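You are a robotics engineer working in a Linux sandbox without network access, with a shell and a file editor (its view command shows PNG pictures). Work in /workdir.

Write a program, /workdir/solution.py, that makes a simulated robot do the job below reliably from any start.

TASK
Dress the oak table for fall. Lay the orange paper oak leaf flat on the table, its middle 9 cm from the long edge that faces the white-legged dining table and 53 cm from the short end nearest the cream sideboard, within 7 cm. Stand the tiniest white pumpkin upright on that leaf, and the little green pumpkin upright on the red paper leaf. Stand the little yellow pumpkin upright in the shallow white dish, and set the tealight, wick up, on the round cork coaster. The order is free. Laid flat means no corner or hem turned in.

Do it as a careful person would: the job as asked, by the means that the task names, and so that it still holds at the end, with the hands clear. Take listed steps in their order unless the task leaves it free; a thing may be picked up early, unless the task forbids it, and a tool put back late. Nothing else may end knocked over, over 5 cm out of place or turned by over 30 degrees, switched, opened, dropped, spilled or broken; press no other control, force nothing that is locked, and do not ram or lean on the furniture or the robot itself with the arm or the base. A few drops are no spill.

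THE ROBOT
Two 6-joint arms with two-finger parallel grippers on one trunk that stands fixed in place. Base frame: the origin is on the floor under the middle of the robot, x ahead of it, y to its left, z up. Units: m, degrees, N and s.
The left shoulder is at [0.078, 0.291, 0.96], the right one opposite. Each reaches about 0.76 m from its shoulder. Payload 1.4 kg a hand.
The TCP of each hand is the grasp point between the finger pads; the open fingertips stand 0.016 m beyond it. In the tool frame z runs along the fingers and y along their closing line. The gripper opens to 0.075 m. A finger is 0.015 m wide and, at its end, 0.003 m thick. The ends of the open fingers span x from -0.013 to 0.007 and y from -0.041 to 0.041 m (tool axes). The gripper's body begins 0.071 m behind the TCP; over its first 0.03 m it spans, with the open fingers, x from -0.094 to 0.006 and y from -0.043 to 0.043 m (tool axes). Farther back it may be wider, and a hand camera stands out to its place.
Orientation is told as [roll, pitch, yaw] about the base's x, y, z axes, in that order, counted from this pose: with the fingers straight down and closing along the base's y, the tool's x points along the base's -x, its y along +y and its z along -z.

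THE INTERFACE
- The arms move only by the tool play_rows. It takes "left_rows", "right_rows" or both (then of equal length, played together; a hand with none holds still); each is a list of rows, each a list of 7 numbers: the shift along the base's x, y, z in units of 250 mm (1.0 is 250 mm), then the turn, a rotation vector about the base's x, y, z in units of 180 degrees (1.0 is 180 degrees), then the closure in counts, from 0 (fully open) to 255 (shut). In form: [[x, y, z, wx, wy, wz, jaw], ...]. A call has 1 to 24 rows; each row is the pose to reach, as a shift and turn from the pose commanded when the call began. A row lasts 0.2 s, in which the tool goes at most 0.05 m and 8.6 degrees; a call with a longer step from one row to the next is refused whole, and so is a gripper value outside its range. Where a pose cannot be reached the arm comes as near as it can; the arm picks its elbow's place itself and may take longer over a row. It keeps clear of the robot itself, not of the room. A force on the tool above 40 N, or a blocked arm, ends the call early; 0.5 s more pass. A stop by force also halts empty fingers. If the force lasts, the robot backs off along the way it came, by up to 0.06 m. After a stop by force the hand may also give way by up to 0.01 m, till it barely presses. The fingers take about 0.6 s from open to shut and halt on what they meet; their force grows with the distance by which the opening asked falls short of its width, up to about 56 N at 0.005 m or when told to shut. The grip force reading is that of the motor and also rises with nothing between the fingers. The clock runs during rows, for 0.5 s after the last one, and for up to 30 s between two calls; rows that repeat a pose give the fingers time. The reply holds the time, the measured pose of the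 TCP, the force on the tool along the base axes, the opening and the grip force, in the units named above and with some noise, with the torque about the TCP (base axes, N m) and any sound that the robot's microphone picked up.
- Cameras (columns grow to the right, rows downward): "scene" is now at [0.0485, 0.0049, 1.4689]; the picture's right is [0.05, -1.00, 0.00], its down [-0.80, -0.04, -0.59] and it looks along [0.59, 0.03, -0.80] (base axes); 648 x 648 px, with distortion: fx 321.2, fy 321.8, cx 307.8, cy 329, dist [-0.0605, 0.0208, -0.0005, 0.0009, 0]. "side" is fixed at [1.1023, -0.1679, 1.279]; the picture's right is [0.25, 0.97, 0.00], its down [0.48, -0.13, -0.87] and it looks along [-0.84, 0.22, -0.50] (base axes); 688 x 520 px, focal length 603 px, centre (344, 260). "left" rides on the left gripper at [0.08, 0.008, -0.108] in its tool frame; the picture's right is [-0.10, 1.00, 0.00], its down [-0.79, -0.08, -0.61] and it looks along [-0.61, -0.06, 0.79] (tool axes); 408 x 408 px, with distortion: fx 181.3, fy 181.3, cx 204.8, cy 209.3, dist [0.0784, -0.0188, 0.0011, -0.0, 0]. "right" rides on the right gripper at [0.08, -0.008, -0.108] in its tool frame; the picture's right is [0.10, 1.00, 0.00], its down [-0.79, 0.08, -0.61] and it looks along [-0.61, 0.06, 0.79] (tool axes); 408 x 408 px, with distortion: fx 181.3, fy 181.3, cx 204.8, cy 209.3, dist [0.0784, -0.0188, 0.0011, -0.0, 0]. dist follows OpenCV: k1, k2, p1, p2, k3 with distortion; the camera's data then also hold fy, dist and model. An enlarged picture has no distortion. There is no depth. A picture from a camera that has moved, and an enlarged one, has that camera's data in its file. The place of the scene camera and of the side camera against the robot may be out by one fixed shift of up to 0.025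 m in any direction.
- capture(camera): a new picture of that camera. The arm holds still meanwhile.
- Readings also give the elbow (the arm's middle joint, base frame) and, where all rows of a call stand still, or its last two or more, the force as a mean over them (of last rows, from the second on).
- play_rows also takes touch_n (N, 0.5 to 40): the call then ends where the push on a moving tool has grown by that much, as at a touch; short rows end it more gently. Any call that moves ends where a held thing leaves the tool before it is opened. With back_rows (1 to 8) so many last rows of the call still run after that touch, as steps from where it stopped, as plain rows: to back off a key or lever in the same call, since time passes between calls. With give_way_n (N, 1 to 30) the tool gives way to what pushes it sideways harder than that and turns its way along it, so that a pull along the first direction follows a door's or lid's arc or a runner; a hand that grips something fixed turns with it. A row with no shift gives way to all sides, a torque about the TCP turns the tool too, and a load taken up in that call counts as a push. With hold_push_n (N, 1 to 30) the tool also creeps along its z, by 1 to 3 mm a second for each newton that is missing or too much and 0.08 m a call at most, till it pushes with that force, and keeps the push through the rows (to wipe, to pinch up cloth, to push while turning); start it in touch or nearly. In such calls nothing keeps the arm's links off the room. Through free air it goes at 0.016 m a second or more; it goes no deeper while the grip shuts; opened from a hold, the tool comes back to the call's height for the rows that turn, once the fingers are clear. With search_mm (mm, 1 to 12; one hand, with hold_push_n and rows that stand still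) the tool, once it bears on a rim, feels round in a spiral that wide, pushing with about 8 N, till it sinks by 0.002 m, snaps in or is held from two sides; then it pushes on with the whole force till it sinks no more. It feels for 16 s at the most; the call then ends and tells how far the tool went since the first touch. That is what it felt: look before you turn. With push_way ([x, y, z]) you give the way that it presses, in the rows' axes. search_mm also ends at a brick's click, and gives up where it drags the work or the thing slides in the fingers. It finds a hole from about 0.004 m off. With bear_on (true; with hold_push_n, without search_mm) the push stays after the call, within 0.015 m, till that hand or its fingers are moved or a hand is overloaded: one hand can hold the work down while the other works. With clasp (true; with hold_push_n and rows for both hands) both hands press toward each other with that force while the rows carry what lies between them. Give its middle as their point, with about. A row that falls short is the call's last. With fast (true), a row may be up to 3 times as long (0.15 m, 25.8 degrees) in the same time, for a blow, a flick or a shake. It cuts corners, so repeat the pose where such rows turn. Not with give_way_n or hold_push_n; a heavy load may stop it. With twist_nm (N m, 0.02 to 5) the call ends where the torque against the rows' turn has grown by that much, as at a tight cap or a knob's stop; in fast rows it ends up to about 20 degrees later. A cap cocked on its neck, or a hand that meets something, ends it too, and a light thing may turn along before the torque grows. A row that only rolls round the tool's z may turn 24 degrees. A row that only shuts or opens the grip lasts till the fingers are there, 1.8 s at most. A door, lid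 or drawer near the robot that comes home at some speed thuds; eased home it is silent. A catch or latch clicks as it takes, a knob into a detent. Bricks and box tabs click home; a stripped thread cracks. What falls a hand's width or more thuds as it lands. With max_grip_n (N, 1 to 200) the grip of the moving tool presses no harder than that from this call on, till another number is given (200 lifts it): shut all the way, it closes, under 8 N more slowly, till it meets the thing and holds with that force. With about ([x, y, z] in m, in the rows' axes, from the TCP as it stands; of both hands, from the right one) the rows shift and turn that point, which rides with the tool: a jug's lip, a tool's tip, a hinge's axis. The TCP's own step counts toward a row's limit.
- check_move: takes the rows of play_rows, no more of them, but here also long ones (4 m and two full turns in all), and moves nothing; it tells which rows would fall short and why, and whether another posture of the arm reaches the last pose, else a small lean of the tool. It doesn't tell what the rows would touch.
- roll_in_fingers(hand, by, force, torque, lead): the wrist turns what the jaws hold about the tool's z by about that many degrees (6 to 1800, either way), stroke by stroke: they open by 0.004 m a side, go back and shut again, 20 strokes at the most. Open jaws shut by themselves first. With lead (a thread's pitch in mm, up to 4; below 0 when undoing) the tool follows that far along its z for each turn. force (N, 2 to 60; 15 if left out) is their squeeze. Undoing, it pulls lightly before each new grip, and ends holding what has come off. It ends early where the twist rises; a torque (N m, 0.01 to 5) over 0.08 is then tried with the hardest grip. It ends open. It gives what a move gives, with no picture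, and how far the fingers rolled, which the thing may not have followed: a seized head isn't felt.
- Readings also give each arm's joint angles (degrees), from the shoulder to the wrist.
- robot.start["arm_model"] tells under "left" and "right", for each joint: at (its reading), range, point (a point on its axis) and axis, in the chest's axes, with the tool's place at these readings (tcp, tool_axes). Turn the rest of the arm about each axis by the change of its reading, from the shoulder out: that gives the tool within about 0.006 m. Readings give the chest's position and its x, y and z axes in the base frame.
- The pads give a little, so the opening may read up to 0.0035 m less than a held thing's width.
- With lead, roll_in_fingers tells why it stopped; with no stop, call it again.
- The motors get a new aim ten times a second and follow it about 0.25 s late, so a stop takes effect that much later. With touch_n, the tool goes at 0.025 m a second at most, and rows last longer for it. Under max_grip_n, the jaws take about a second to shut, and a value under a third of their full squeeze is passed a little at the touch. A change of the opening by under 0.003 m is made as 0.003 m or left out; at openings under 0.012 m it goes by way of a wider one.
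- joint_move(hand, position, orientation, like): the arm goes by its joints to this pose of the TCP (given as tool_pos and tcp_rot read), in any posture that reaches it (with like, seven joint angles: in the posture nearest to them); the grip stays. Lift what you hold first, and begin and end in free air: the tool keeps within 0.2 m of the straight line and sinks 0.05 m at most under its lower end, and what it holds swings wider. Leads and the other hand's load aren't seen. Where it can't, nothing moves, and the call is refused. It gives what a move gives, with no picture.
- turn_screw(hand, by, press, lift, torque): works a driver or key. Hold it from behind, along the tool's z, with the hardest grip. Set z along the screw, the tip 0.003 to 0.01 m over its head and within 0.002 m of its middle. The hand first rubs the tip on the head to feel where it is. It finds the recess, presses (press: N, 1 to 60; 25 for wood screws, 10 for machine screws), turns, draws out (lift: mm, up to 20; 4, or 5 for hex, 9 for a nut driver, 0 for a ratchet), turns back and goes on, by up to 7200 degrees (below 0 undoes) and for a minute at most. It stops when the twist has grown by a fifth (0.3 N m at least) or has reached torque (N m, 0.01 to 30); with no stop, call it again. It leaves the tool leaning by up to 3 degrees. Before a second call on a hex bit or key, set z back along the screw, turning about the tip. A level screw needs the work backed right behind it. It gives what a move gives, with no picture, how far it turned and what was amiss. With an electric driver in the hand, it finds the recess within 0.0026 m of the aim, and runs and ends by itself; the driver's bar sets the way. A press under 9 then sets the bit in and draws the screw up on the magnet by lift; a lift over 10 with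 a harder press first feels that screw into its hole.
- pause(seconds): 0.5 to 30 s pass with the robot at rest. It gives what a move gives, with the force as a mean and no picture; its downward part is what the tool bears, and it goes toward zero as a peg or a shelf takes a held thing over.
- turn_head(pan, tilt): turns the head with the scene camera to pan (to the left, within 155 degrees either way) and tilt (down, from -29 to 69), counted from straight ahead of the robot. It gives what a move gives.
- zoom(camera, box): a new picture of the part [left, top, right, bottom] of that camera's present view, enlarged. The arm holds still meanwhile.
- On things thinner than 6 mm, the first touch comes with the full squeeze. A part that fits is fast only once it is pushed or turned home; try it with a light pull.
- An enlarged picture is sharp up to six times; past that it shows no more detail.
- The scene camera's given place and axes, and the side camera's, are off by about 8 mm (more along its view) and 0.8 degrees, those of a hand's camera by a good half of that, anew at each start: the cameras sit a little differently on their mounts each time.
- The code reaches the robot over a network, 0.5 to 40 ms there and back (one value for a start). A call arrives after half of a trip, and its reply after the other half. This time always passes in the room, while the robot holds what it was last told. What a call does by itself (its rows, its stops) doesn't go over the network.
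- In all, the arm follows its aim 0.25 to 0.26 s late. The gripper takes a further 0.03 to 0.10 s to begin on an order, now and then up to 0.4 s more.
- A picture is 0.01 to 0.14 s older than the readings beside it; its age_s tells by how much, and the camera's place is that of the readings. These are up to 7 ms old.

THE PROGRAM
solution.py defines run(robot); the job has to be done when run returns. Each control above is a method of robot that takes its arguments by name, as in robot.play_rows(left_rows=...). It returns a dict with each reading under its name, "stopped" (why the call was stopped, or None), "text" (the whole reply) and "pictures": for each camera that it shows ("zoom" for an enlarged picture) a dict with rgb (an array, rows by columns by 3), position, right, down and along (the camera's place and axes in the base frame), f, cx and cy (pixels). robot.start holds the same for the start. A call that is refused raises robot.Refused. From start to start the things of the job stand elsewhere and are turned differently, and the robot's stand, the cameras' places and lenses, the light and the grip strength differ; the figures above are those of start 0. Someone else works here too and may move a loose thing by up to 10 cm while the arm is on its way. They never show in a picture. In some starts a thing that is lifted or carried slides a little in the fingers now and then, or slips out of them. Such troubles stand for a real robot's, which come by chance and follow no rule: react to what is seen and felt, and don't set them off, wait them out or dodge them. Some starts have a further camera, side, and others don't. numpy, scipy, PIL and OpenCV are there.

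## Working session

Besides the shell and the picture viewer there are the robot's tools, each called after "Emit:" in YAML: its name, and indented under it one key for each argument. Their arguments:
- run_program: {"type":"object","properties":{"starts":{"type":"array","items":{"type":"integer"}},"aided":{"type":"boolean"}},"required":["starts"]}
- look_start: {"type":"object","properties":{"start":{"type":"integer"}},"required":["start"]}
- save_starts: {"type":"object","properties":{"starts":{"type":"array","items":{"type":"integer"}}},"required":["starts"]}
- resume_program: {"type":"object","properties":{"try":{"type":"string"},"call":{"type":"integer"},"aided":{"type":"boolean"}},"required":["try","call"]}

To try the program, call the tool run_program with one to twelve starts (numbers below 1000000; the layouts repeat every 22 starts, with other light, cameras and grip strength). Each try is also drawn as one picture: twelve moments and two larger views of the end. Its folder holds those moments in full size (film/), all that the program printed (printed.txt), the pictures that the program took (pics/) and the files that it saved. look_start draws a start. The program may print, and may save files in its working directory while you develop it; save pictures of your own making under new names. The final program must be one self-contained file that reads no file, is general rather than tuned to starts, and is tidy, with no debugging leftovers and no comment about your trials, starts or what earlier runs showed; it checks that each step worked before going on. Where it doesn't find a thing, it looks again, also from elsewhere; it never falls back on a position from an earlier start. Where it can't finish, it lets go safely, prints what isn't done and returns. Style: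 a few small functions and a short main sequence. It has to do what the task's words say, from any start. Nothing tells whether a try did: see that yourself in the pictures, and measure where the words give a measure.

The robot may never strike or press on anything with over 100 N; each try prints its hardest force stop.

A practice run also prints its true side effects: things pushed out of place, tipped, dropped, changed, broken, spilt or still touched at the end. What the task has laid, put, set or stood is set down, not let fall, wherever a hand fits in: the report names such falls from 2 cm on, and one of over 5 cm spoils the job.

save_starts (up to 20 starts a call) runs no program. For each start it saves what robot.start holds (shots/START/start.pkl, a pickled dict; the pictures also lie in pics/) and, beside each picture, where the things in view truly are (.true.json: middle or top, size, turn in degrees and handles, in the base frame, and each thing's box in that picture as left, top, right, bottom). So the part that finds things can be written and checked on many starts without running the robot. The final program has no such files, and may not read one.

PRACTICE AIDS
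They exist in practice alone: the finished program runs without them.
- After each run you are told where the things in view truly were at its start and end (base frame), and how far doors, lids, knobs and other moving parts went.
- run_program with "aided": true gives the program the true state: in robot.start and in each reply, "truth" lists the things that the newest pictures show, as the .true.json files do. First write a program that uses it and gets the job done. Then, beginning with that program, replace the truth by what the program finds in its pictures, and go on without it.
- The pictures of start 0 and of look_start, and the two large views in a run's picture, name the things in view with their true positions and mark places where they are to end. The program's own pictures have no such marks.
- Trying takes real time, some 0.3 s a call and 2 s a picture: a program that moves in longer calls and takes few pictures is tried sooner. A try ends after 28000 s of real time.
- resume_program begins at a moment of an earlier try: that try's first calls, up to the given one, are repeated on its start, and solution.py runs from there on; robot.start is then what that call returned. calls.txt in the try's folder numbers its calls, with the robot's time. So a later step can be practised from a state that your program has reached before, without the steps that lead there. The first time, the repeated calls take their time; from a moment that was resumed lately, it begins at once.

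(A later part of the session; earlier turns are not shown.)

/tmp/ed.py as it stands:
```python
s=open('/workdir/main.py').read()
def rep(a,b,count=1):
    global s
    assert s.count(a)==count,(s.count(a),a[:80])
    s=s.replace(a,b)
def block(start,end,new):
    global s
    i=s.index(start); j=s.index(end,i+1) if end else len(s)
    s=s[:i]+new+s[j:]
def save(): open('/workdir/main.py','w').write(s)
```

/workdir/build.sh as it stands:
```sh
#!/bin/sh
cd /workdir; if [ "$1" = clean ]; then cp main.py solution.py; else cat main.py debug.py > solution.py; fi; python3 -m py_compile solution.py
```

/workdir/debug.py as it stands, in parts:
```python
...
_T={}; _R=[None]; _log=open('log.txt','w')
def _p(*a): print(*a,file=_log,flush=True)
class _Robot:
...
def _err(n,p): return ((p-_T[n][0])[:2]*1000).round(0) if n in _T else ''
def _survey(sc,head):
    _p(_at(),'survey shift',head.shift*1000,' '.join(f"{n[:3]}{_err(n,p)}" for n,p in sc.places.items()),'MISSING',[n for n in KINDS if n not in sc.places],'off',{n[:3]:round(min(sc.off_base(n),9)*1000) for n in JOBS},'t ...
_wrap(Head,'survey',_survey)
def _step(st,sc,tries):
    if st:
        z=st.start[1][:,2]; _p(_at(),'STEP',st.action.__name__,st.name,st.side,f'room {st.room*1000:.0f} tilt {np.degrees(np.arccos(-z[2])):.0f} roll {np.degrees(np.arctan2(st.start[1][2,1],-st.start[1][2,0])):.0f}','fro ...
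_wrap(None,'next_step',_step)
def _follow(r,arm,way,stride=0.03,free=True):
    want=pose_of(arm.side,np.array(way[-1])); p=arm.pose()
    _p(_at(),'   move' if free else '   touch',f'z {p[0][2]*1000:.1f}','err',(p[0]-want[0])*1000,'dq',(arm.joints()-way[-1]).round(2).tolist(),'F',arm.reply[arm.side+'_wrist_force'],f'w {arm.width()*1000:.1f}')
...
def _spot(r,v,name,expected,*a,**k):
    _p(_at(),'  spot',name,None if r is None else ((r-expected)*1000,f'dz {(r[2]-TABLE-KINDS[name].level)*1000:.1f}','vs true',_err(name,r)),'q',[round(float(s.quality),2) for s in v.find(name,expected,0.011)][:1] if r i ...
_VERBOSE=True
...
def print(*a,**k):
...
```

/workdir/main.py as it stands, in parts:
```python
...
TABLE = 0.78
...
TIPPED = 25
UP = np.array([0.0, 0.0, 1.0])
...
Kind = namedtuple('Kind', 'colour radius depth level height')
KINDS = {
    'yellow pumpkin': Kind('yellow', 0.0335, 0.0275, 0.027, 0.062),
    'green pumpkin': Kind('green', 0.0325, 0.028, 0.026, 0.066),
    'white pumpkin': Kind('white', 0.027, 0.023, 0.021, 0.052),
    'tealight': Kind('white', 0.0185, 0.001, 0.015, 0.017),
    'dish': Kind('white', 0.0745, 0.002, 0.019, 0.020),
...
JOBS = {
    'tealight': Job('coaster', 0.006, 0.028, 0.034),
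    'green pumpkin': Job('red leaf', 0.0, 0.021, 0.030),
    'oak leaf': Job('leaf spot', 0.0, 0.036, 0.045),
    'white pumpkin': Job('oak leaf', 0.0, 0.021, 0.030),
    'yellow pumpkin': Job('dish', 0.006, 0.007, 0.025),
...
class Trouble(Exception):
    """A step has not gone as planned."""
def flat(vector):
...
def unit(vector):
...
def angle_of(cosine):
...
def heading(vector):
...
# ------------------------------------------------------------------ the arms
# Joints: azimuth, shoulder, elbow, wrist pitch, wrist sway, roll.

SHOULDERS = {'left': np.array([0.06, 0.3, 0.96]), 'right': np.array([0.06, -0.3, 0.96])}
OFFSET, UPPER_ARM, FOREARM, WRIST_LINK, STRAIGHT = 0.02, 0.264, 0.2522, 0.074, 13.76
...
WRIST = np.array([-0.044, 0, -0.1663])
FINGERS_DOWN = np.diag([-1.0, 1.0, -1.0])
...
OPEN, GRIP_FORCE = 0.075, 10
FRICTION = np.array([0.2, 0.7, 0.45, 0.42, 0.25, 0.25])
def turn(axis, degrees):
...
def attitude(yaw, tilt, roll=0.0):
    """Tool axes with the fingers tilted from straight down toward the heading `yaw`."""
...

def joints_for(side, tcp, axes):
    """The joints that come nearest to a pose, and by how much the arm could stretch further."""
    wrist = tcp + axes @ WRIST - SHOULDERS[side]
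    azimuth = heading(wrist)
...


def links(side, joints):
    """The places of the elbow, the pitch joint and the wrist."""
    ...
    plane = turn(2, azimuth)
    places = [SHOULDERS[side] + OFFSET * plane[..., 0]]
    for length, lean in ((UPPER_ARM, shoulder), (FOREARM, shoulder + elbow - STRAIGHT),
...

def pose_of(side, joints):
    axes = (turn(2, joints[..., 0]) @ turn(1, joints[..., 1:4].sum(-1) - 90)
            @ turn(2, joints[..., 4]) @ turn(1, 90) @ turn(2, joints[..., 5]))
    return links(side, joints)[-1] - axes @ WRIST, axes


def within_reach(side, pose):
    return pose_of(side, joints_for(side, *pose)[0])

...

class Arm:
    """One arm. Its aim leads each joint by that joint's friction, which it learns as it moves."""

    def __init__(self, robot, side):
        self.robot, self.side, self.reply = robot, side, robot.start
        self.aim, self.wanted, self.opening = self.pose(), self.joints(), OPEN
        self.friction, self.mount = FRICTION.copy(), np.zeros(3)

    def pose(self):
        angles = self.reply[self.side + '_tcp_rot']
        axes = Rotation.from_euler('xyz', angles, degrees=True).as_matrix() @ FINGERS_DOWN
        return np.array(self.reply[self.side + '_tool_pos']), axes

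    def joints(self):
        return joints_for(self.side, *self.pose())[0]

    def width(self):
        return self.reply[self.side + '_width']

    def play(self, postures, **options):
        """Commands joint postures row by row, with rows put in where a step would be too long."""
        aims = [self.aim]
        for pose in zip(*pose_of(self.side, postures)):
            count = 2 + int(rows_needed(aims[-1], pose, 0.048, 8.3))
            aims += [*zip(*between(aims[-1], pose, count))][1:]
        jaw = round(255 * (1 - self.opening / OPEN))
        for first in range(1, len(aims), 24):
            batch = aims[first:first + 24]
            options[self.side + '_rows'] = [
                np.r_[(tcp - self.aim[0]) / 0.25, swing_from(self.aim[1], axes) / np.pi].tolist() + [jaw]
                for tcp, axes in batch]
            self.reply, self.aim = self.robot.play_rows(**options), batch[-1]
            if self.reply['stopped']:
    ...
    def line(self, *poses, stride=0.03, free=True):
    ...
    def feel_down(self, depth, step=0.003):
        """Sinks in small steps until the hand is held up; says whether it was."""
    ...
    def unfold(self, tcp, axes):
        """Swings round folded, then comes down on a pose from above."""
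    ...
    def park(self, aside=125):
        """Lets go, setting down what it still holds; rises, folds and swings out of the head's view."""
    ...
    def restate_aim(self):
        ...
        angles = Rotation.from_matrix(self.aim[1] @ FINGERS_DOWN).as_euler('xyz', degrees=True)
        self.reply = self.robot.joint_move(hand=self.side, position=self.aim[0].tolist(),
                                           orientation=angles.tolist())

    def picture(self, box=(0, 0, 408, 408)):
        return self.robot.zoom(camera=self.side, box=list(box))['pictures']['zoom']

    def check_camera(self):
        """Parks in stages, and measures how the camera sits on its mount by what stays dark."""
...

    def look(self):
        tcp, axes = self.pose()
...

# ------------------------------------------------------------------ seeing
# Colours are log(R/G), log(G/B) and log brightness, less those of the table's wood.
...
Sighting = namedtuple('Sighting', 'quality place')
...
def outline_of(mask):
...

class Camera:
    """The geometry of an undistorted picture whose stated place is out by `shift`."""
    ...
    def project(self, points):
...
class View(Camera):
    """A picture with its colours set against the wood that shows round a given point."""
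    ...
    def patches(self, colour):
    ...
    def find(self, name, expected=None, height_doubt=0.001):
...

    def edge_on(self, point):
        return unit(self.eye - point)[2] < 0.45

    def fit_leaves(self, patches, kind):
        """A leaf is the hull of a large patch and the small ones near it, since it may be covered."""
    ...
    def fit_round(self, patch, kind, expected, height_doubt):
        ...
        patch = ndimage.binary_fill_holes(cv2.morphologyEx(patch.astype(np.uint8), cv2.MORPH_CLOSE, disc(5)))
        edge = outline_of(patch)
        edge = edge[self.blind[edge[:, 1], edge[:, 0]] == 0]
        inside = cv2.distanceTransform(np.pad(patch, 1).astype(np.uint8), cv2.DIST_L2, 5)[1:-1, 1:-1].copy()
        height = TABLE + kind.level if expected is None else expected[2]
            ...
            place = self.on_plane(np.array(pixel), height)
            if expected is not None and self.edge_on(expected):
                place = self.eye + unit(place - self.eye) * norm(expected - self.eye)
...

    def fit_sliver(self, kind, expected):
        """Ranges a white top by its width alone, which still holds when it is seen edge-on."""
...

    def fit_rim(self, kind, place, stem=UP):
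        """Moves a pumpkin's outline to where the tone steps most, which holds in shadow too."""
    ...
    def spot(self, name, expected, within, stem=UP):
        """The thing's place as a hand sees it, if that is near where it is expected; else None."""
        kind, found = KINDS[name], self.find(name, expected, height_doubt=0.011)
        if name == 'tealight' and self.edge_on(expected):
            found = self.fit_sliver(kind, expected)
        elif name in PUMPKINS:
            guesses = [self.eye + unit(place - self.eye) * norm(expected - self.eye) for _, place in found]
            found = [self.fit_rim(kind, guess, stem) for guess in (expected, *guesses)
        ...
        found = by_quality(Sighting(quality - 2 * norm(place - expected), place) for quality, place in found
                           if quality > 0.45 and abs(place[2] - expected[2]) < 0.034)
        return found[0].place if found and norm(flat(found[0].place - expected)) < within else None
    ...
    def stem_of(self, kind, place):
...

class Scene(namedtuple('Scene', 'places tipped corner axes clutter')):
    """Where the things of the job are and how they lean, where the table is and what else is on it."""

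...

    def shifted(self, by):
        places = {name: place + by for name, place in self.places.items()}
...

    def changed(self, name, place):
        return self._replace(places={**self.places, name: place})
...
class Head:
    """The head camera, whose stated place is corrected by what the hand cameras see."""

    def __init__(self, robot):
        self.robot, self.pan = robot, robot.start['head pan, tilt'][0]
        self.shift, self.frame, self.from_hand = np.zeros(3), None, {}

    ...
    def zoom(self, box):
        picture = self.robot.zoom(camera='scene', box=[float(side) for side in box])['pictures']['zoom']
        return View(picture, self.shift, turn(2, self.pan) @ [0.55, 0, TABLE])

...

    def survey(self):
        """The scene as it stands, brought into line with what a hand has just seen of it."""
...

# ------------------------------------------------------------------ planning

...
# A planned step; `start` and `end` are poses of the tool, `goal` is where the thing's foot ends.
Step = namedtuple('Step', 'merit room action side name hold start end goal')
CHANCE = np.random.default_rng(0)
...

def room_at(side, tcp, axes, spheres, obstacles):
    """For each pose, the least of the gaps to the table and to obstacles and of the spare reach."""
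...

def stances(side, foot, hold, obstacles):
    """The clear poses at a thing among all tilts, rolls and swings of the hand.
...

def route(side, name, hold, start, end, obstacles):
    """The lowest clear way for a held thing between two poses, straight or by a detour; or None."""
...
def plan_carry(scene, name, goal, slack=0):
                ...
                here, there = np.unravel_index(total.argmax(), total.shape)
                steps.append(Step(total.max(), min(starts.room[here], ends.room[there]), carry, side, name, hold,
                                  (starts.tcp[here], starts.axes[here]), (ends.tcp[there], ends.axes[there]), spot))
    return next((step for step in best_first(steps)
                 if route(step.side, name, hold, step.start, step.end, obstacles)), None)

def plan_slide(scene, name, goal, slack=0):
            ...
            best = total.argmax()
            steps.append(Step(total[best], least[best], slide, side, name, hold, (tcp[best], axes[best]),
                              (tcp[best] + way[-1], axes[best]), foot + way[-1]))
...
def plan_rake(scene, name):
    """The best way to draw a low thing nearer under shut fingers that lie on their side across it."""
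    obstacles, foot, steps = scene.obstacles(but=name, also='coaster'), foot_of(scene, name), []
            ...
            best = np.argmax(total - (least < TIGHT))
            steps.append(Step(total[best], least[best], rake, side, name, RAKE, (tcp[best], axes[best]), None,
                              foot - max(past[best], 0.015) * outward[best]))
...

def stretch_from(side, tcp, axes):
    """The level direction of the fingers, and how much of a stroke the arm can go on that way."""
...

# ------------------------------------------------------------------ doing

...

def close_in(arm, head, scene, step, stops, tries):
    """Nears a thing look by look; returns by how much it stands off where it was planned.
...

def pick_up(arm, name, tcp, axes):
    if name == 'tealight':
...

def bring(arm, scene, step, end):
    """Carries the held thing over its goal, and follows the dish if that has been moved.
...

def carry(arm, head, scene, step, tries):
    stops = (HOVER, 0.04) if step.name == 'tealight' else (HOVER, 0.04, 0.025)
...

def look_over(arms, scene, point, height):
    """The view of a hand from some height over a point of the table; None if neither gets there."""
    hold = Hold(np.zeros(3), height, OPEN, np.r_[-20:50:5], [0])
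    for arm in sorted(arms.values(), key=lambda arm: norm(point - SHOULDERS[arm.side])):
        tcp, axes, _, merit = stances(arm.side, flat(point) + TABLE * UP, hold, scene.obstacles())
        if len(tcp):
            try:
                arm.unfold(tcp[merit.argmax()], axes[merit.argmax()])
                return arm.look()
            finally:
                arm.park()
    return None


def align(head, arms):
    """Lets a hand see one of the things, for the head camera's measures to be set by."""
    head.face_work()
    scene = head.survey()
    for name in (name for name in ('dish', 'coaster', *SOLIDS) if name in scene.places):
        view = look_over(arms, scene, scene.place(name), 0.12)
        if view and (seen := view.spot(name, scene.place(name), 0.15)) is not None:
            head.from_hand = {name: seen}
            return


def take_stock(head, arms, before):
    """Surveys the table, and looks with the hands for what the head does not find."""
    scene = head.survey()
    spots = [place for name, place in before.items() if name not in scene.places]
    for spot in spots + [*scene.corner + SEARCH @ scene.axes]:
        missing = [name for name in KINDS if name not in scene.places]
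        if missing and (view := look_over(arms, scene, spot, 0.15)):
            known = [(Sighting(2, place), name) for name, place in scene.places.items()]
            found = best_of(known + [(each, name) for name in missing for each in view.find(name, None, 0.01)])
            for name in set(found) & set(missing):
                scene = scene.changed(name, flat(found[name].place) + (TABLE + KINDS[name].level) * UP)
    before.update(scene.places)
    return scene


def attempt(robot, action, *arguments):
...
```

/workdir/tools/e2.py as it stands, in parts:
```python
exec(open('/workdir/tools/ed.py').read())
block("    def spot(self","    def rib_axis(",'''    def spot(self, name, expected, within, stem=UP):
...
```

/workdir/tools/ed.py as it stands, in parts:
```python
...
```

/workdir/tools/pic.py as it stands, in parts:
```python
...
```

View /workdir/view/a.png

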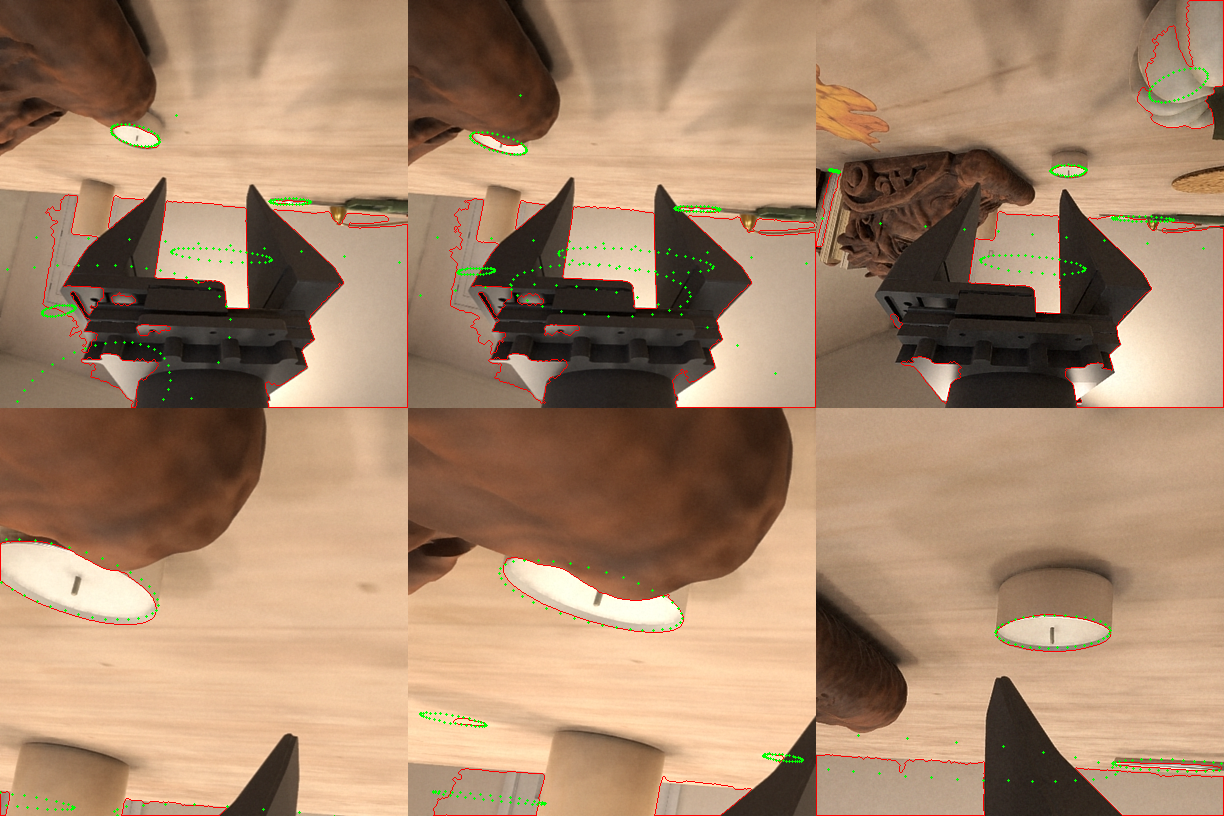

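```bash
cd /workdir && cat > /tmp/e.py <<'EOF'
exec(open('/workdir/tools/ed.py').read())
import re
rep("'tealight': Kind('white', 0.0185, 0.001, 0.015, 0.017)","'tealight': Kind('white', 0.019, 0.001, 0.015, 0.017)")
rep("""def joints_for(side, tcp, axes):""","""def joints_for(root, tcp, axes):""")
rep("wrist = tcp + axes @ WRIST - SHOULDERS[side]","wrist = tcp + axes @ WRIST - root")
rep("def links(side, joints):","def links(root, joints):")
rep("places = [SHOULDERS[side] + OFFSET * plane[..., 0]]","places = [root + OFFSET * plane[..., 0]]")
rep("def pose_of(side, joints):","def pose_of(root, joints):")
rep("return links(side, joints)[-1] - axes @ WRIST, axes","return links(root, joints)[-1] - axes @ WRIST, axes")
rep("""def within_reach(side, pose):
    return pose_of(side, joints_for(side, *pose)[0])""","""def within_reach(root, pose):
    return pose_of(root, joints_for(root, *pose)[0])""")
rep("# Joints: azimuth, shoulder, elbow, wrist pitch, wrist sway, roll.","# Joints from the arm's root on: azimuth, shoulder, elbow, wrist pitch, wrist sway, roll.")
s=s.replace('SHOULDERS','ROOTS')
block("class Arm:","    def joints(self):",'''class Arm:
    """One arm. Its aim leads each joint by that joint's friction, which it learns as it moves.

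    Its readings are shifted so that its camera sees things where the head camera does.
    """

    def __init__(self, robot, side):
        self.robot, self.side, self.reply = robot, side, robot.start
        self.shift, self.mount, self.sighted = np.zeros(3), np.zeros(3), {}
        self.aim, self.wanted = self.pose(), self.joints()
        self.opening, self.friction = OPEN, FRICTION.copy()

    @property
    def root(self):
        return ROOTS[self.side] + self.shift

    def pose(self):
        angles = self.reply[self.side + '_tcp_rot']
        axes = Rotation.from_euler('xyz', angles, degrees=True).as_matrix() @ FINGERS_DOWN
        return self.reply[self.side + '_tool_pos'] + self.shift, axes

    def correct(self, gap):
        self.shift, self.aim = self.shift - gap, (self.aim[0] - gap, self.aim[1])

    def agree_with(self, places):
        """Takes it for its own error if the head has found a thing near where the hand last saw it."""
        for name in set(self.sighted) & set(places):
            if norm(flat(gap := self.sighted[name] - places[name])) < 0.075:
                self.correct(gap)
        self.sighted = {}

''')
s=re.sub(r'(joints_for|pose_of)\(self\.side',r'\1(self.root',s)
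s=re.sub(r'(joints_for|pose_of|room_at|route|stretch_from|stances)\(arm\.side',r'\1(arm.root',s)
rep("position=self.aim[0].tolist(),\n","position=(self.aim[0] - self.shift).tolist(),\n")
block("    def look(self):","# ------------------------------------------------------------------ seeing",'''    def look(self, box=(0, 0, 408, 408)):
        tcp, axes = self.pose()
        return View(self.picture(box), self.shift + axes @ self.mount, tcp)

    def close_up(self, place, half=72):
        whole = Camera(self.picture(), self.shift)
        pixel = np.clip(206 + (whole.project(place) - whole.centre) * 181 / whole.focal, half, 408 - half)
        return self.look([*(pixel - half), *(pixel + half)])


''')
rep("""    def picture(self, box=(0, 0, 408, 408)):
        return self.robot.zoom(camera=self.side, box=list(box))['pictures']['zoom']""","""    def picture(self, box=(0, 0, 408, 408)):
        return zoom(self.robot, self.side, box)""")
rep("class Camera:",'''def zoom(robot, camera, box):
    return robot.zoom(camera=camera, box=[float(side) for side in box])['pictures']['zoom']


class Camera:''')
rep("""    def edge_on(self, point):
        return unit(self.eye - point)[2] < 0.45

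""","")
rep("if expected is not None and self.edge_on(expected):","if expected is not None and unit(self.eye - expected)[2] < 0.45:")
rep("""        edge = outline_of(patch)
        edge = edge[self.blind[edge[:, 1], edge[:, 0]] == 0]
        inside =""","""        edge = self.open_edge(patch)
        inside =""")
rep("    def fit_leaves(self",'''    def open_edge(self, patch):
        """A patch's outline, but for where the robot or the picture's border cuts it."""
        edge = outline_of(patch)
        return edge[self.blind[edge[:, 1], edge[:, 0]] == 0]

    def fit_leaves(self''')
block("    def fit_sliver(self","    def fit_rim(",'''    def fit_disc(self, edge, kind):
        """Fits an ellipse to a small level disc; its long axis gives the range at any slant."""
        rays = self.rays(edge)
        sight = unit(rays.mean(0))
        across = unit(np.cross(sight, UP))
        axes = np.array([across, np.cross(across, sight)])
        points = rays @ axes.T / (rays @ sight)[:, None]
        size = np.ptp(points[:, 0]) / 2

        def spokes(ellipse):
            return (points / size - ellipse[:2]) @ turn(2, ellipse[4])[:2, :2] / ellipse[2:4]

        def misses(ellipse):
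            out = norm(spokes(ellipse), axis=1)
            beyond = (out - 1) * out / norm(spokes(ellipse) / ellipse[2:4], axis=1)
            return (beyond + 0.5 / self.focal / size) / 0.03

        def strain(ellipse):
            return np.repeat([(ellipse[3] / ellipse[2] + sight[2]) / 0.15, ellipse[4] / 15], 10)

        ellipse = np.array([0, 0, 1, np.ptp(points[:, 1]) / 2 / size, 0])
        for loss in ('soft_l1', 'cauchy'):
            ellipse = least_squares(lambda each: np.r_[misses(each), strain(each)], ellipse,
                                    loss=loss, x_scale=[1, 1, 1, 1, 60]).x
        shown = len(set(heading(spokes(ellipse)[abs(misses(ellipse)) < 1.6]) // 15)) / 24
        toward = unit(sight + size * ellipse[:2] @ axes)
        return Sighting(shown - 0.2 * abs(strain(ellipse)).max(),
                        self.eye + toward * kind.radius / (size * ellipse[2]) - 0.002 * UP)

''')
block("        kind, found = KINDS[name], self.find(name, expected, height_doubt=0.011)","        elif name in PUMPKINS:",'''        kind, found = KINDS[name], self.find(name, expected, height_doubt=0.011)
        if name == 'tealight':
            edges = map(self.open_edge, self.patches(kind.colour))
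            found = [self.fit_disc(edge, kind) for edge in edges if len(edge) > 40]
''')
rep("abs(place[2] - expected[2]) < 0.034)","abs(place[2] - expected[2]) < 0.04)")
rep("'places tipped corner axes clutter'","'places tipped corner axes clutter arms'")
rep('''"""Where the things of the job are and how they lean, where the table is and what else is on it."""''','''"""The things of the job and how they lean, the table, what else is on it, and the arms."""''')
block("    def shifted(self, by):","    def changed(","")
rep('''"""The head camera, whose stated place is corrected by what the hand cameras see."""''','''"""The head camera, by whose measures all is planned."""''')
rep("self.shift, self.frame, self.from_hand = np.zeros(3), None, {}","self.shift, self.frame = np.zeros(3), None")
rep("""        picture = self.robot.zoom(camera='scene', box=[float(side) for side in box])['pictures']['zoom']
        return View(picture, self.shift, turn(2, self.pan) @ [0.55, 0, TABLE])""","""        return View(zoom(self.robot, 'scene', box), self.shift, turn(2, self.pan) @ [0.55, 0, TABLE])""")
block("    def survey(self):","# ------------------------------------------------------------------ planning",'''    def survey(self, arms):
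        places, whole = self.find_things(), self.view()
        self.frame = self.frame or table_frame(whole, np.array([*places.values()]))
        stems = {name: self.close_up(whole, places[name]).stem_of(KINDS[name], places[name])
                 for name in PUMPKINS if name in places}
        tipped = {name: stem for name, stem in stems.items() if angle_of(stem[2]) > TIPPED}
        for arm in arms:
            arm.agree_with(places)
        return Scene(places, tipped, *self.frame, clutter_in(whole, *self.frame, places), arms)


''')
rep("'merit room action side name hold start end goal'","'merit room action arm name hold start end goal'")
i=s.index('def room_at('); j=s.index('# ------------------------------------------------------------------ doing')
p=s[i:j]
p=p.replace("for side, shoulder in ROOTS.items():","for arm in scene.arms:").replace("for side in ROOTS:","for arm in scene.arms:")
p=p.replace("def room_at(side","def room_at(root").replace("def stances(side","def stances(root").replace("def route(side","def route(root").replace("def stretch_from(side","def stretch_from(root")
out=[]
for f in re.split(r'(?m)^(?=def )',p):
    own='root' if re.match(r'def \w+\(root',f) else 'arm.root'
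    f=f.replace('ROOTS[side]',own).replace('step.side','step.arm.root').replace('carry, side,','carry, arm,').replace('slide, side,','slide, arm,').replace('rake, side,','rake, arm,')
    f=re.sub(r'\bside\b',own,f)
    f=f.replace('for shoulder in ROOTS.values()','for arm in scene.arms'); f=re.sub(r'\bshoulder\b','arm.root',f)
    out.append(f)
s=s[:i]+''.join(out)+s[j:]
block("def close_in(","def pick_up(",'''def close_in(scene, step, stops, tries):
    """Nears a thing look by look, and corrects the arm by where the hand sees the thing.

    A thing that the head keeps finding in its place is trusted to be there when a look fails.
    """
    arm, place, before = step.arm, scene.place(step.name), step.arm.shift
    arm.opening = step.hold.opening
    arm.unfold(*backed(step.start, HOVER))
    for back in stops:
        if back < HOVER:
            arm.line(backed(step.start, back), stride=0.015)
        view = arm.close_up(place) if step.name == 'tealight' else arm.look()
        seen = view.spot(step.name, place, 0.075 if back == HOVER else 0.02, scene.stem(step.name))
        gap = np.zeros(3) if seen is None else seen - place
        lost = seen is None and tries < (5 if back == HOVER else 3)
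        astray = norm(flat(before - arm.shift + gap)) > 0.028
        if lost or astray or joints_for(arm.root - gap, *step.start)[1] < -0.008:
            arm.sighted = {} if seen is None else {step.name: seen}
            arm.line(backed(arm.pose(), HOVER - back))
            raise Trouble(f'the {step.name} is not where it was thought to be')
        arm.correct(gap)


''')
rep("def bring(arm, scene, step, end):","def bring(arm, scene, step, end):")
block("def carry(arm, head","def look_over(",'''def carry(scene, step, tries):
    arm, (end, axes) = step.arm, step.end
    close_in(scene, step, (HOVER, 0.045) if step.name == 'tealight' else (HOVER, 0.04, 0.025), tries)
    pick_up(arm, step.name, *step.start)
    held_higher = (arm.pose()[0] - step.start[0]) * UP
    set_down(arm, step.hold, *bring(arm, scene, step, (end + held_higher, axes)))


def slide(scene, step, tries):
    arm, (start, axes), (end, _) = step.arm, step.start, step.end
    close_in(scene, step, (), tries)
    arm.line((start + 0.018 * UP, axes), stride=0.01)
    if not arm.feel_down(0.05):
        raise Trouble(f'the fingers did not meet the {step.name}')
    pressing = (arm.pose()[0][2] - 0.008) * UP
    arm.line((flat(start) + pressing, axes), (flat(end) + pressing, axes), stride=0.008, free=False)
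    arm.line((arm.pose()[0] + HOVER * UP, axes), stride=0.012)


def rake(scene, step, tries):
    """The less the fingers get past the thing, the less it follows them, and the more strokes it takes."""
    arm, (tcp, axes) = step.arm, step.start
    close_in(scene, step, (HOVER, 0.05, 0.03), tries)
    outward, past = stretch_from(arm.root, tcp, axes)
    far, near = tcp + past * outward, tcp + (past - STROKE) * outward
    for _ in range(1 + int((STROKE - past) / 0.006)):
        arm.line((far + 0.028 * UP, axes), stride=0.012)
        arm.line((far, axes), (near, axes), stride=0.004, free=False)
        arm.line((near + 0.028 * UP, axes), stride=0.012)
    arm.line(backed(arm.pose(), HOVER), stride=0.012)


''')
block("def look_over(",None,'''def look_over(arms, scene, point, height):
    """The view of the nearest hand that gets to some height over a point of the table; else None."""
    hold = Hold(np.zeros(3), height, OPEN, np.r_[-20:50:5], [0])
    for arm in sorted(arms, key=lambda arm: norm(point - arm.root)):
        tcp, axes, _, merit = stances(arm.root, flat(point) + TABLE * UP, hold, scene.obstacles())
        if len(tcp):
            try:
                arm.unfold(tcp[merit.argmax()], axes[merit.argmax()])
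                return arm.look()
            finally:
                arm.park()
    return None


def align(head, arms):
    """Lets each hand see one of the things, to be compared with the head's next survey."""
    head.face_work()
    scene = head.survey(arms)
    marks = [name for name in ('dish', 'coaster', *PUMPKINS) if name in scene.places]
    for arm in arms:
        for name in sorted(marks, key=lambda name: norm(scene.place(name) - arm.root) + 0.1 * (name in PUMPKINS)):
            view = look_over([arm], scene, scene.place(name), 0.12)
            if view and (seen := view.spot(name, scene.place(name), 0.15)) is not None:
                arm.sighted = {name: seen}
                break


def take_stock(head, arms, before):
    """Surveys the table, and looks with the hands for what the head does not find."""
    scene = head.survey(arms)
    spots = [place for name, place in before.items() if name not in scene.places]
    for spot in spots + [*scene.corner + SEARCH @ scene.axes]:
        missing = [name for name in KINDS if name not in scene.places]
        if missing and (view := look_over(arms, scene, spot, 0.15)):
            known = [(Sighting(2, place), name) for name, place in scene.places.items()]
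            found = best_of(known + [(each, name) for name in missing for each in view.find(name, None, 0.01)])
            for name in set(found) & set(missing):
                scene = scene.changed(name, flat(found[name].place) + (TABLE + KINDS[name].level) * UP)
    before.update(scene.places)
    return scene


def attempt(robot, action, *arguments):
    try:
        return action(*arguments)
    except (Trouble, robot.Refused) as trouble:
        print(f'Trouble: {trouble}')
        return None


def run(robot):
    head, arms = Head(robot), [Arm(robot, side) for side in ROOTS]
    for arm in arms:
        attempt(robot, arm.check_camera)
    attempt(robot, align, head, arms)
    tries, seen = Counter(), {}
    while (scene := attempt(robot, take_stock, head, arms, seen)) and (step := next_step(scene, tries)):
        tries[step.name] += 1
        attempt(robot, step.action, scene, step, tries[step.name])
        attempt(robot, step.arm.park)
    left = scene.open_jobs() if scene else JOBS
    print(f'Not in place: {", ".join(left)}.' if left else 'The table is dressed.')
''')
save()
d=open('/workdir/debug.py').read()
d=d.replace("def _survey(sc,head):","def _survey(sc,head,arms):").replace("'survey shift',head.shift*1000,","'survey shift',(head.shift[2]*1000).round(),*[(a.shift*1000).round() for a in arms],").replace("st.name,st.side","st.name,st.arm.side").replace("pose_of(arm.side","pose_of(arm.root")
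d=d.replace(",'q',[round(float(s.quality),2) for s in v.find(name,expected,0.011)][:1] if r is None or _VERBOSE else '')",")")
open('/workdir/debug.py','w').write(d)
EOF
python3 /tmp/e.py && ./build.sh && python3 -m pyflakes main.py; grep -n -E "\bside\b" main.py | cut -c1-150; sed -n '/^def plan_carry/,/^def free_spots/p' main.py | grep -n -E "arm|root"
```

```text
161:    def __init__(self, robot, side):
162:        self.robot, self.side, self.reply = robot, side, robot.start
169:        return ROOTS[self.side] + self.shift
172:        angles = self.reply[self.side + '_tcp_rot']
174:        return self.reply[self.side + '_tool_pos'] + self.shift, axes
190:        return self.reply[self.side + '_width']
201:            options[self.side + '_rows'] = [
207:                raise Trouble(f'the {self.side} arm {self.reply["stopped"]}')
223:                raise Trouble(f'the {self.side} arm has fallen short')
251:        return self.opening == 0 and self.width() > 0.02 and self.reply[self.side + '_grip_force'] > 2
267:        aside *= np.sign(ROOTS[self.side][1])
275:        self.reply = self.robot.joint_move(hand=self.side, position=(self.aim[0] - self.shift).tolist(),
279:        return zoom(self.robot, self.side, box)
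341:    return robot.zoom(camera=camera, box=[float(side) for side in box])['pictures']['zoom']
536:    tips = tcp + np.array([[0.004, side * (width / 2 + 0.0035), 0.016] for side in (-1, 1)]) @ axes.T
754:    spheres = [(x, side * (opening / 2 + out), z, radius) for x, out, z, radius in finger for side in (-1, 1)]
1115:    head, arms = Head(robot), [Arm(robot, side) for side in ROOTS]
5:    for arm in scene.arms:
6:        starts = stances(arm.root, foot_of(scene, name), hold, obstacles)
8:            spot = goal + short * unit(flat(arm.root - goal))
9:            ends = stances(arm.root, spot, hold, obstacles)
16:                steps.append(Step(total.max(), min(starts.room[here], ends.room[there]), carry, arm, name, hold,
19:                 if route(step.arm.root, name, hold, step.start, step.end, obstacles)), None)
26:    for arm in scene.arms:
27:        tcp, axes, room, merit = stances(arm.root, foot + 0.35 * radius * ahead, hold, obstacles)
31:            rooms = [room_at(arm.root, tcp + by, axes, hand_spheres(0), obstacles) for by in way[::2]]
35:            steps.append(Step(total[best], least[best], slide, arm, name, hold, (tcp[best], axes[best]),
41:    """The best way to draw a low thing nearer under shut fingers that lie on their arm.root across it."""
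43:    if min(norm(flat(foot - arm.root)) for arm in scene.arms) < 0.675:
45:    for arm in scene.arms:
46:        tcp, axes, room, merit = stances(arm.root, foot + 0.008 * unit(flat(arm.root - foot)), RAKE, obstacles)
48:            outward, past = stretch_from(arm.root, tcp, axes)
49:            least = np.min([room_at(arm.root, tcp + by[:, None] * outward, axes, hand_spheres(0), obstacles)
51:            total = np.minimum(room, least) + merit - room + past + 0.05 * outward @ unit(foot - arm.root) - 0.15
53:            steps.append(Step(total[best], least[best], rake, arm, name, RAKE, (tcp[best], axes[best]), None,
58:def stretch_from(root, tcp, axes):
59:    """The level direction of the fingers, and how much of a stroke the arm can go on that way."""
60:    return unit(flat(axes[..., 2])), np.minimum(joints_for(root, tcp, axes)[1], STROKE)
python3.13: No module named pyflakes
```

```bash
cd /workdir && cat > /tmp/e.py <<'EOF'
exec(open('/workdir/tools/ed.py').read())
rep("lie on their arm.root across it","lie on their side across it")
rep("Kind('white', 0.019, 0.001, 0.015, 0.017)","Kind('white', 0.019, 0.001, 0.017, 0.017)")
rep("""        return Sighting(shown - 0.2 * abs(strain(ellipse)).max(),
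                        self.eye + toward * kind.radius / (size * ellipse[2]) - 0.002 * UP)""","""        return Sighting(shown - 0.2 * abs(strain(ellipse)).max(),
                        self.eye + toward * kind.radius / (size * ellipse[2]))""")
save()
EOF
python3 /tmp/e.py; cat > exp_rake.py <<'EOF'


def run(robot):
    global SPAN
    SPAN=.515
    robot=_R[0]=_Robot(robot)
    head,arms=Head(robot),[Arm(robot,s) for s in ROOTS]; arm=arms[1]
    arms[0].park(); arm.check_camera(); head.face_work(); sc=head.survey(arms); place=sc.place('tealight'); T0=_T['tealight'][0].copy()
    _p('dist',norm(flat(place-arm.root)),norm(flat(T0-ROOTS['right'])))
    def here(): return place+flat(_T['tealight'][0]-T0)
    for tilt,roll,swing,over,press,stride in CONF:
        axes=attitude(heading(here()-arm.root)+swing,tilt,roll); out=unit(flat(axes[:,2]))
        def top(): return here()-axes@PRESS.point
        arm.opening=0
        def reachable(t): 
            sp=joints_for(arm.root,t,axes)[1]; return t+min(sp,0)*out
        arm.unfold(*backed((top(),axes),HOVER))
        for back in (HOVER,.05):
            arm.line(backed((top(),axes),back),stride=.015)
            seen=arm.close_up(here()).spot('tealight',here(),.06)
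            if seen is not None: arm.correct(seen-here())
        for k in range(2):
            far=reachable(top()+over*out); arm.line((far+.022*UP,axes),stride=.012)
            seen=arm.close_up(here()).spot('tealight',here(),.03)
            if seen is not None: arm.correct(seen-here())
            far=reachable(top()+over*out); A=here(); z0=top()[2]
            arm.line((far+.012*UP,axes),stride=.012)
            arm.line((far-press*UP,axes),stride=.004,free=False); p=arm.pose()[0]; F=arm.reply['right_wrist_force']
            arm.line((far-press*UP-.025*out,axes),stride=stride,free=False); q=arm.pose()[0]
            arm.line((far+.028*UP-.025*out,axes),stride=.012); arm.picture()
            _p(f'RES tilt {tilt} roll {roll} swing {swing} press {press*1000:.0f} stride {stride*1000:.0f} over {(p-(A-axes@PRESS.point))@out*1000:.1f} z {(p[2]-z0)*1000:.1f} {(q[2]-z0)*1000:.1f} pulled {(p-q)@out*1000:.1f} gain {(A-here())@out*1000:.1f} side {np.cross(out,here()-A)[2]*1000:.1f} dist {norm(flat(here()-arm.root))*1000:.0f}',_T['tealight'][1])
        arm.line(backed(arm.pose(),HOVER),stride=.012)
        arm.park()
CONF=[(66,-90,0,.003,.008,.004),(66,90,0,.003,.008,.004),(68,90,0,.003,.004,.004),(68,90,0,.003,.016,.004),(68,-90,0,.003,.016,.004),(64,90,0,.003,.012,.004),(66,70,0,.003,.012,.004),(66,-70,0,.003,.012,.004),(66,90,0,.003,.012,.0015),(66,90,0,.003,.012,.012),(62,60,0,.003,.012,.004),(60,90,0,.003,.02,.004)]
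EOF
cat main.py debug.py exp_rake.py > solution.py
```

```text
(no output)
```

Emit:
resume_program:
  try: "016_start10"
  call: 180
  aided: true

```text
start 10: the program crashed; ended at 356 s after 69 calls; force stops 1, the hardest at 40 N; side effects: none; picture: runs/025_start10/film.png
truly, at the start (base frame, m): paper oak leaf middle [0.759, -0.229, 0.78], its own corners [[0.849, -0.201, 0.78], [0.698, -0.197, 0.78], [0.715, -0.276, 0.78], [0.819, -0.256, 0.78]], 100% lying open; table edge near the pumpkin candle top [0.629, -0.106, 0.78], turned -135.0 degrees; tiny white pumpkin middle [0.606, -0.025, 0.806], turned 36.0 degrees; tealight middle [0.774, -0.011, 0.788], turned -38.0 degrees; coaster top [0.679, 0.184, 0.786], turned -135.0 degrees; little green pumpkin middle [0.563, 0.16, 0.813], turned 131.0 degrees; red paper leaf middle [0.477, 0.322, 0.78], its own corners [[0.529, 0.402, 0.78], [0.411, 0.305, 0.78], [0.476, 0.257, 0.78], [0.541, 0.338, 0.78]], 100% lying open; little yellow pumpkin middle [0.335, 0.238, 0.811], turned 122.0 degrees; candle dish top [0.431, 0.106, 0.786], turned -135.0 degrees; white candle dish middle [0.431, 0.106, 0.79], turned -135.0 degrees; coaster middle [0.679, 0.184, 0.783], turned -135.0 degrees
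truly, at the end (base frame, m): paper oak leaf middle [0.658, -0.119, 0.78], its own corners [[0.749, -0.092, 0.78], [0.598, -0.087, 0.78], [0.613, -0.166, 0.78], [0.718, -0.148, 0.78]], 100% lying open; table edge near the pumpkin candle top [0.629, -0.106, 0.78], turned -135.0 degrees; tiny white pumpkin middle [0.657, -0.117, 0.806], turned 15.0 degrees; tealight middle [0.775, -0.01, 0.788], turned -38.0 degrees; coaster top [0.679, 0.184, 0.786], turned -135.0 degrees; little green pumpkin middle [0.481, 0.322, 0.813], turned 156.0 degrees; red paper leaf middle [0.478, 0.322, 0.78], its own corners [[0.529, 0.402, 0.78], [0.411, 0.305, 0.78], [0.476, 0.257, 0.78], [0.541, 0.338, 0.78]], 100% lying open; little yellow pumpkin middle [0.431, 0.105, 0.817], turned 177.0 degrees; candle dish top [0.431, 0.106, 0.786], turned -135.0 degrees; coaster middle [0.679, 0.184, 0.783], turned -135.0 degrees; brown carved bookend middle [0.906, -0.123, 0.878], turned -135.0 degrees; thin coverless book middle [1.003, -0.215, 0.865], turned -135.0 degrees; white candle dish middle [0.431, 0.106, 0.79], turned -135.0 degrees; glue-stained coverless book middle [1.024, -0.234, 0.86], turned -135.0 degrees; blue pumpkin lid middle [0.866, -0.378, 0.822], turned -171.0 degrees; tall coverless book middle [1.046, -0.259, 0.864], turned -135.0 degrees
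Traceback (most recent call last):
  File "solution.py", line 1209, in run
    arm.line((far-press*UP,axes),stride=.004,free=False); p=arm.pose()[0]; F=arm.reply['right_wrist_force']
    ~~~~~~~~^^^^^^^^^^^^^^^^^^^^^^^^^^^^^^^^^^^^^^^^^^^^
  File "solution.py", line 230, in line
    self.follow(np.concatenate(legs), stride, free)
    ~~~~~~~~~~~^^^^^^^^^^^^^^^^^^^^^^^^^^^^^^^^^^^^
  File "solution.py", line 1150, in g
    r=f(*a,**k); after(r,*a,**k); return r
  File "solution.py", line 220, in follow
    self.play(path[1:] + self.friction * ways)
    ~~~~~~~~~^^^^^^^^^^^^^^^^^^^^^^^^^^^^^^^^^
  File "solution.py", line 207, in play
    raise Trouble(f'the {self.side} arm {self.reply["stopped"]}')
<run_path>.Trouble: the right arm stopped in row 5 (right hand): the force on the tool passed its limit at 40 N (the readings are from after the stop); the commanded pose is now the measured one
```

```bash
cd /workdir && grep -v "stem" runs/025_start10/log.txt | cut -c1-170 | sed -n '5,70p'
```

```text
[11 285s]   mount [ 3.3 -0.9 -4. ]
[23 293s] survey shift 5.0 [0. 0. 0.] [0. 0. 0.] yel[ -8. -12.] gre[ -6. -14.] coa oak[ -8. -17.] red[ -7. -18.] dis whi[ -5. -16.] tea[ -5. -15.] MISSING [] off {'tea': 
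dist 0.7600203607288769 0.770270731626225
[26 306s]    move z 885.9 err [-0.   0.5  1.9] dq [0.05, -0.17, -0.1, 0.17, -0.03, 0.33] F [-5.3, -2.5, 2.3] w 0.0
[27 306s]    move z 885.2 err [ 0.3 -0.6  1.2] dq [-0.06, -0.13, 0.02, 0.01, 0.02, 0.2] F [-0.1, 0.2, 0.7] w 0.0
[29 306s]   spot tealight (array([-0.4, 16.4, 18.8]), 'dz 18.9', 'vs true', array([-5.,  1.]))
[30 308s]    move z 849.4 err [-0.6  1.   1.1] dq [0.0, -0.33, 0.52, -0.41, 0.41, 0.23] F [-9.8, -5.1, 0.9] w 0.0
[32 308s]   spot tealight (array([-1.1,  0.8, -0.8]), 'dz -0.7', 'vs true', array([ -6., -14.]))
[33 309s]    move z 831.9 err [ 2.7 -1.2  6.3] dq [-0.11, 0.0, -0.29, -1.0, -0.34, 0.01] F [-9.0, -4.7, 2.2] w 0.0
[35 309s]   spot tealight (array([11.1,  3.7, 28.6]), 'dz 28.7', 'vs true', array([  6., -11.]))
[36 310s]    move z 817.7 err [-0.3  1.1  2.1] dq [0.09, -0.23, -0.24, 0.77, -0.04, -0.06] F [1.1, 0.9, -2.0] w 0.0
[37 312s]    touch z 794.2 err [ 0.2 -0.4 -1.5] dq [-0.02, -0.5, 1.77, -1.78, -0.07, 0.09] F [-9.5, -4.6, 2.0] w 0.0
[38 314s]    touch z 798.9 err [2.2 1.2 3.3] dq [-0.02, 0.36, -1.1, 0.23, 0.11, 0.01] F [9.9, 4.7, -1.8] w 0.0
[39 315s]    move z 824.0 err [-1.4 -1.6 -7.6] dq [-0.11, 0.21, 0.94, -0.65, 0.19, -0.03] F [8.2, 4.3, -2.9] w 0.0
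RES tilt 66 roll -90 swing 0 press 8 stride 4 over -10.5 z -9.4 -4.7 pulled 22.2 gain 0.0 side 0.0 dist 777 0
[41 316s]    move z 826.4 err [-2.2 -0.6  0.8] dq [0.05, -2.81, 5.65, -2.94, -0.06, 0.02] F [-5.5, -2.3, 0.1] w 0.0
[43 316s]   spot tealight (array([-0.2,  0.2,  0.7]), 'dz 0.8', 'vs true', array([ -5., -15.]))
[44 317s]    move z 801.8 err [ -4.   -2.9 -13.8] dq [-0.06, -1.46, 4.79, -1.72, 0.02, -0.06] F [5.9, 3.2, -0.3] w 0.0
[45 318s]    touch z 791.1 err [-0.9  0.2 -4.5] dq [0.06, -0.44, 2.02, -1.67, -0.07, 0.02] F [-7.4, -4.2, 2.6] w 0.0
[46 320s]    touch z 798.4 err [ 1.3 -0.1  2.8] dq [-0.09, -0.05, -0.13, -0.33, 0.18, -0.02] F [10.6, 5.1, -2.3] w 0.0
[47 322s]    move z 838.2 err [0.9 0.1 6.6] dq [-0.04, -0.5, -0.1, 0.09, 0.1, -0.1] F [14.2, 6.2, -2.4] w 0.0
RES tilt 66 roll -90 swing 0 press 8 stride 4 over -11.2 z -12.5 -5.2 pulled 22.7 gain 0.0 side 0.0 dist 777 0
[49 324s]    move z 915.4 err [ 0.4  0.3 -3.2] dq [-0.04, 0.32, -0.03, -0.1, 0.23, -0.08] F [7.0, 3.9, -1.5] w 0.0
[51 326s]   fingers 0.075 w 74.5 0.0 fr [0.19, 1.07, 0.59, 0.67, 0.28, 0.24]
[54 337s]    move z 1016.4 err [-0.8 -2.3 -0.9] dq [0.04, 0.43, -0.13, -0.3, 0.14, 0.13] F [-0.9, -4.3, 3.3] w 74.5
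[58 350s]    move z 879.5 err [ 1.2 -1.4 -4.5] dq [-0.16, 0.64, -0.45, 0.01, 0.08, -0.38] F [5.3, 1.6, 0.8] w 0.0
[59 351s]    move z 873.5 err [ -1.9  -2.1 -10.5] dq [-0.08, 0.2, 1.06, -0.16, -0.17, -0.01] F [-1.5, -1.0, -1.0] w 0.0
[61 351s]   spot tealight (array([ -9.3,   1.4, -24.1]), 'dz -24.0', 'vs true', array([-14., -14.]))
[62 352s]    move z 846.5 err [-0.1  1.5 -1.7] dq [0.1, 0.41, -0.49, 0.18, 0.05, 0.19] F [-11.7, -4.7, 2.6] w 0.0
[64 352s]   spot tealight (array([-3.8,  0.1, -1.8]), 'dz -1.7', 'vs true', array([ -9., -15.]))
[65 353s]    move z 834.1 err [0.7 0.7 8.5] dq [-0.01, -1.33, 1.66, -1.33, 0.19, -0.02] F [-4.6, -2.1, 0.9] w 0.0
[67 353s]   spot tealight None
[68 354s]    move z 811.6 err [-1.2 -1.  -4. ] dq [-0.05, -0.51, 1.63, -0.72, 0.06, 0.06] F [-3.2, -1.8, 1.6] w 0.0
  STOPPED 69 stopped in row 5 (right hand): the force on the tool passed its limit at 40 N (the reading
```

```bash
cd /workdir && cat tools/callpic.py; ls runs/025_start10/pics | tail -22 | tr '\n' ' '; sed -n '212,216p' runs/025_start10/calls.txt | cut -c1-200
```

```text
"""callpic.py run:call ... -> montage of the zoom pictures taken at those calls"""
from pic import *; from mont import mont
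def zoomfile(run,call):
    zooms=[int(l.split()[0]) for l in open(f'/workdir/runs/{run}/calls.txt') if l.split()[-1]=='zoom']
    return [f for f in pics(run) if 'zoom' in f][zooms.index(call)]
if __name__=='__main__':
    A=[a.split(':') for a in sys.argv[1:]]
    mont([zoomfile(r,int(c)) for r,c in A],min(4,len(A)),400,'/workdir/view/a.png',[r+':'+c for r,c in A])
249_zoom.json 249_zoom.png 254_zoom.json 254_zoom.png 256_zoom.json 256_zoom.png 257_zoom.json 257_zoom.png 262_zoom.json 262_zoom.png 276_zoom.json 276_zoom.png 277_zoom.json 277_zoom.png 279_zoom.json 279_zoom.png 280_zoom.json 280_zoom.png 282_zoom.json 282_zoom.png 283_zoom.json 283_zoom.png 212 307.8 s zoom
213 309.0 s play_rows
214 309.0 s zoom
215 309.0 s zoom
216 310.3 s play_rows
```

```bash
cd /workdir/tools && python3 callpic.py 025_start10:211 025_start10:212 025_start10:214 025_start10:215 025_start10:243 025_start10:244 025_start10:246 025_start10:247
```

```text
Traceback (most recent call last):
  File "/workdir/tools/callpic.py", line 8, in <module>
    mont([zoomfile(r,int(c)) for r,c in A],min(4,len(A)),400,'/workdir/view/a.png',[r+':'+c for r,c in A])
          ~~~~~~~~^^^^^^^^^^
  File "/workdir/tools/callpic.py", line 5, in zoomfile
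    return [f for f in pics(run) if 'zoom' in f][zooms.index(call)]
           ~~~~~~~~~~~~~~~~~~~~~~~~~~~~~~~~~~~~~^^^^^^^^^^^^^^^^^^^
IndexError: list index out of range
```

View /workdir/view/a.png

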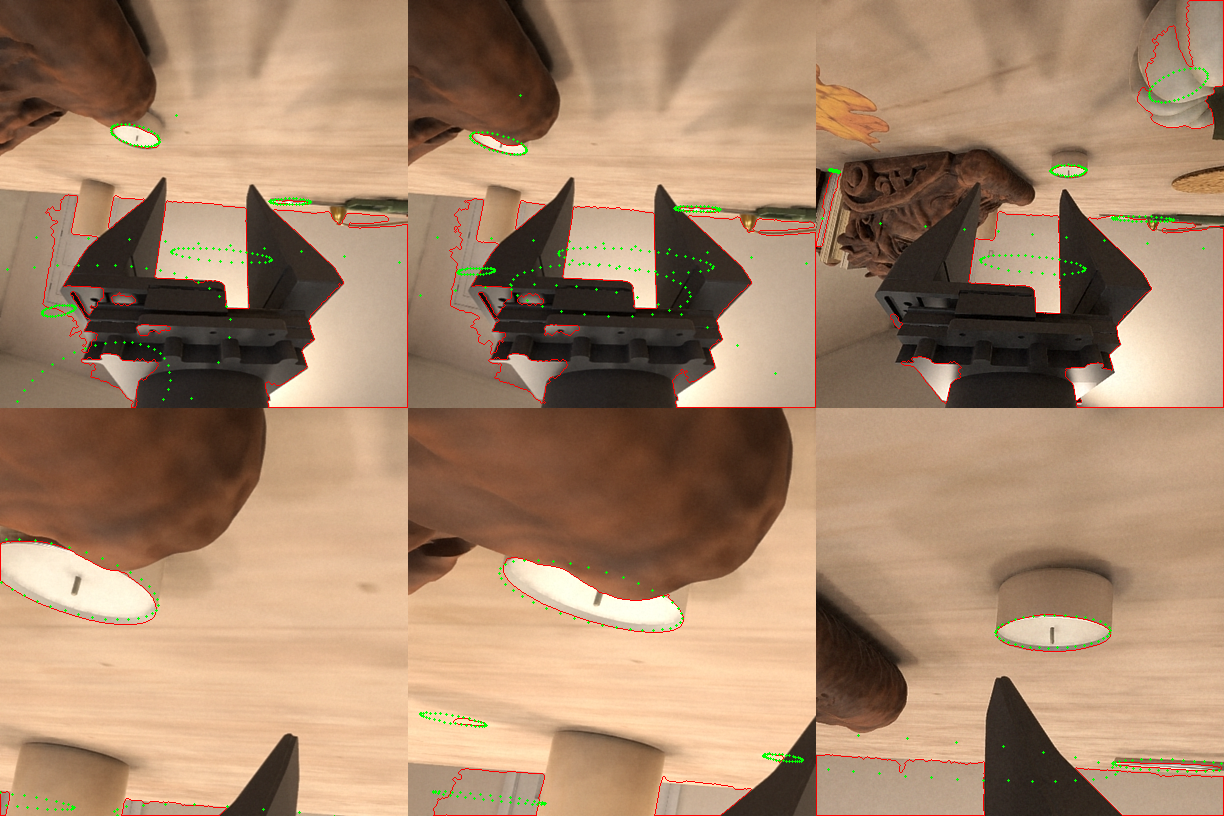

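```bash
cd /workdir/tools && sed -i 's/\[zooms.index(call)\]/[zooms.index(call)-len(zooms)]/; s/,400,/,300,/' callpic.py && python3 callpic.py 025_start10:211 025_start10:212 025_start10:214 025_start10:215 025_start10:243 025_start10:244 025_start10:246 025_start10:247 && echo ok
```

```text
ok
```

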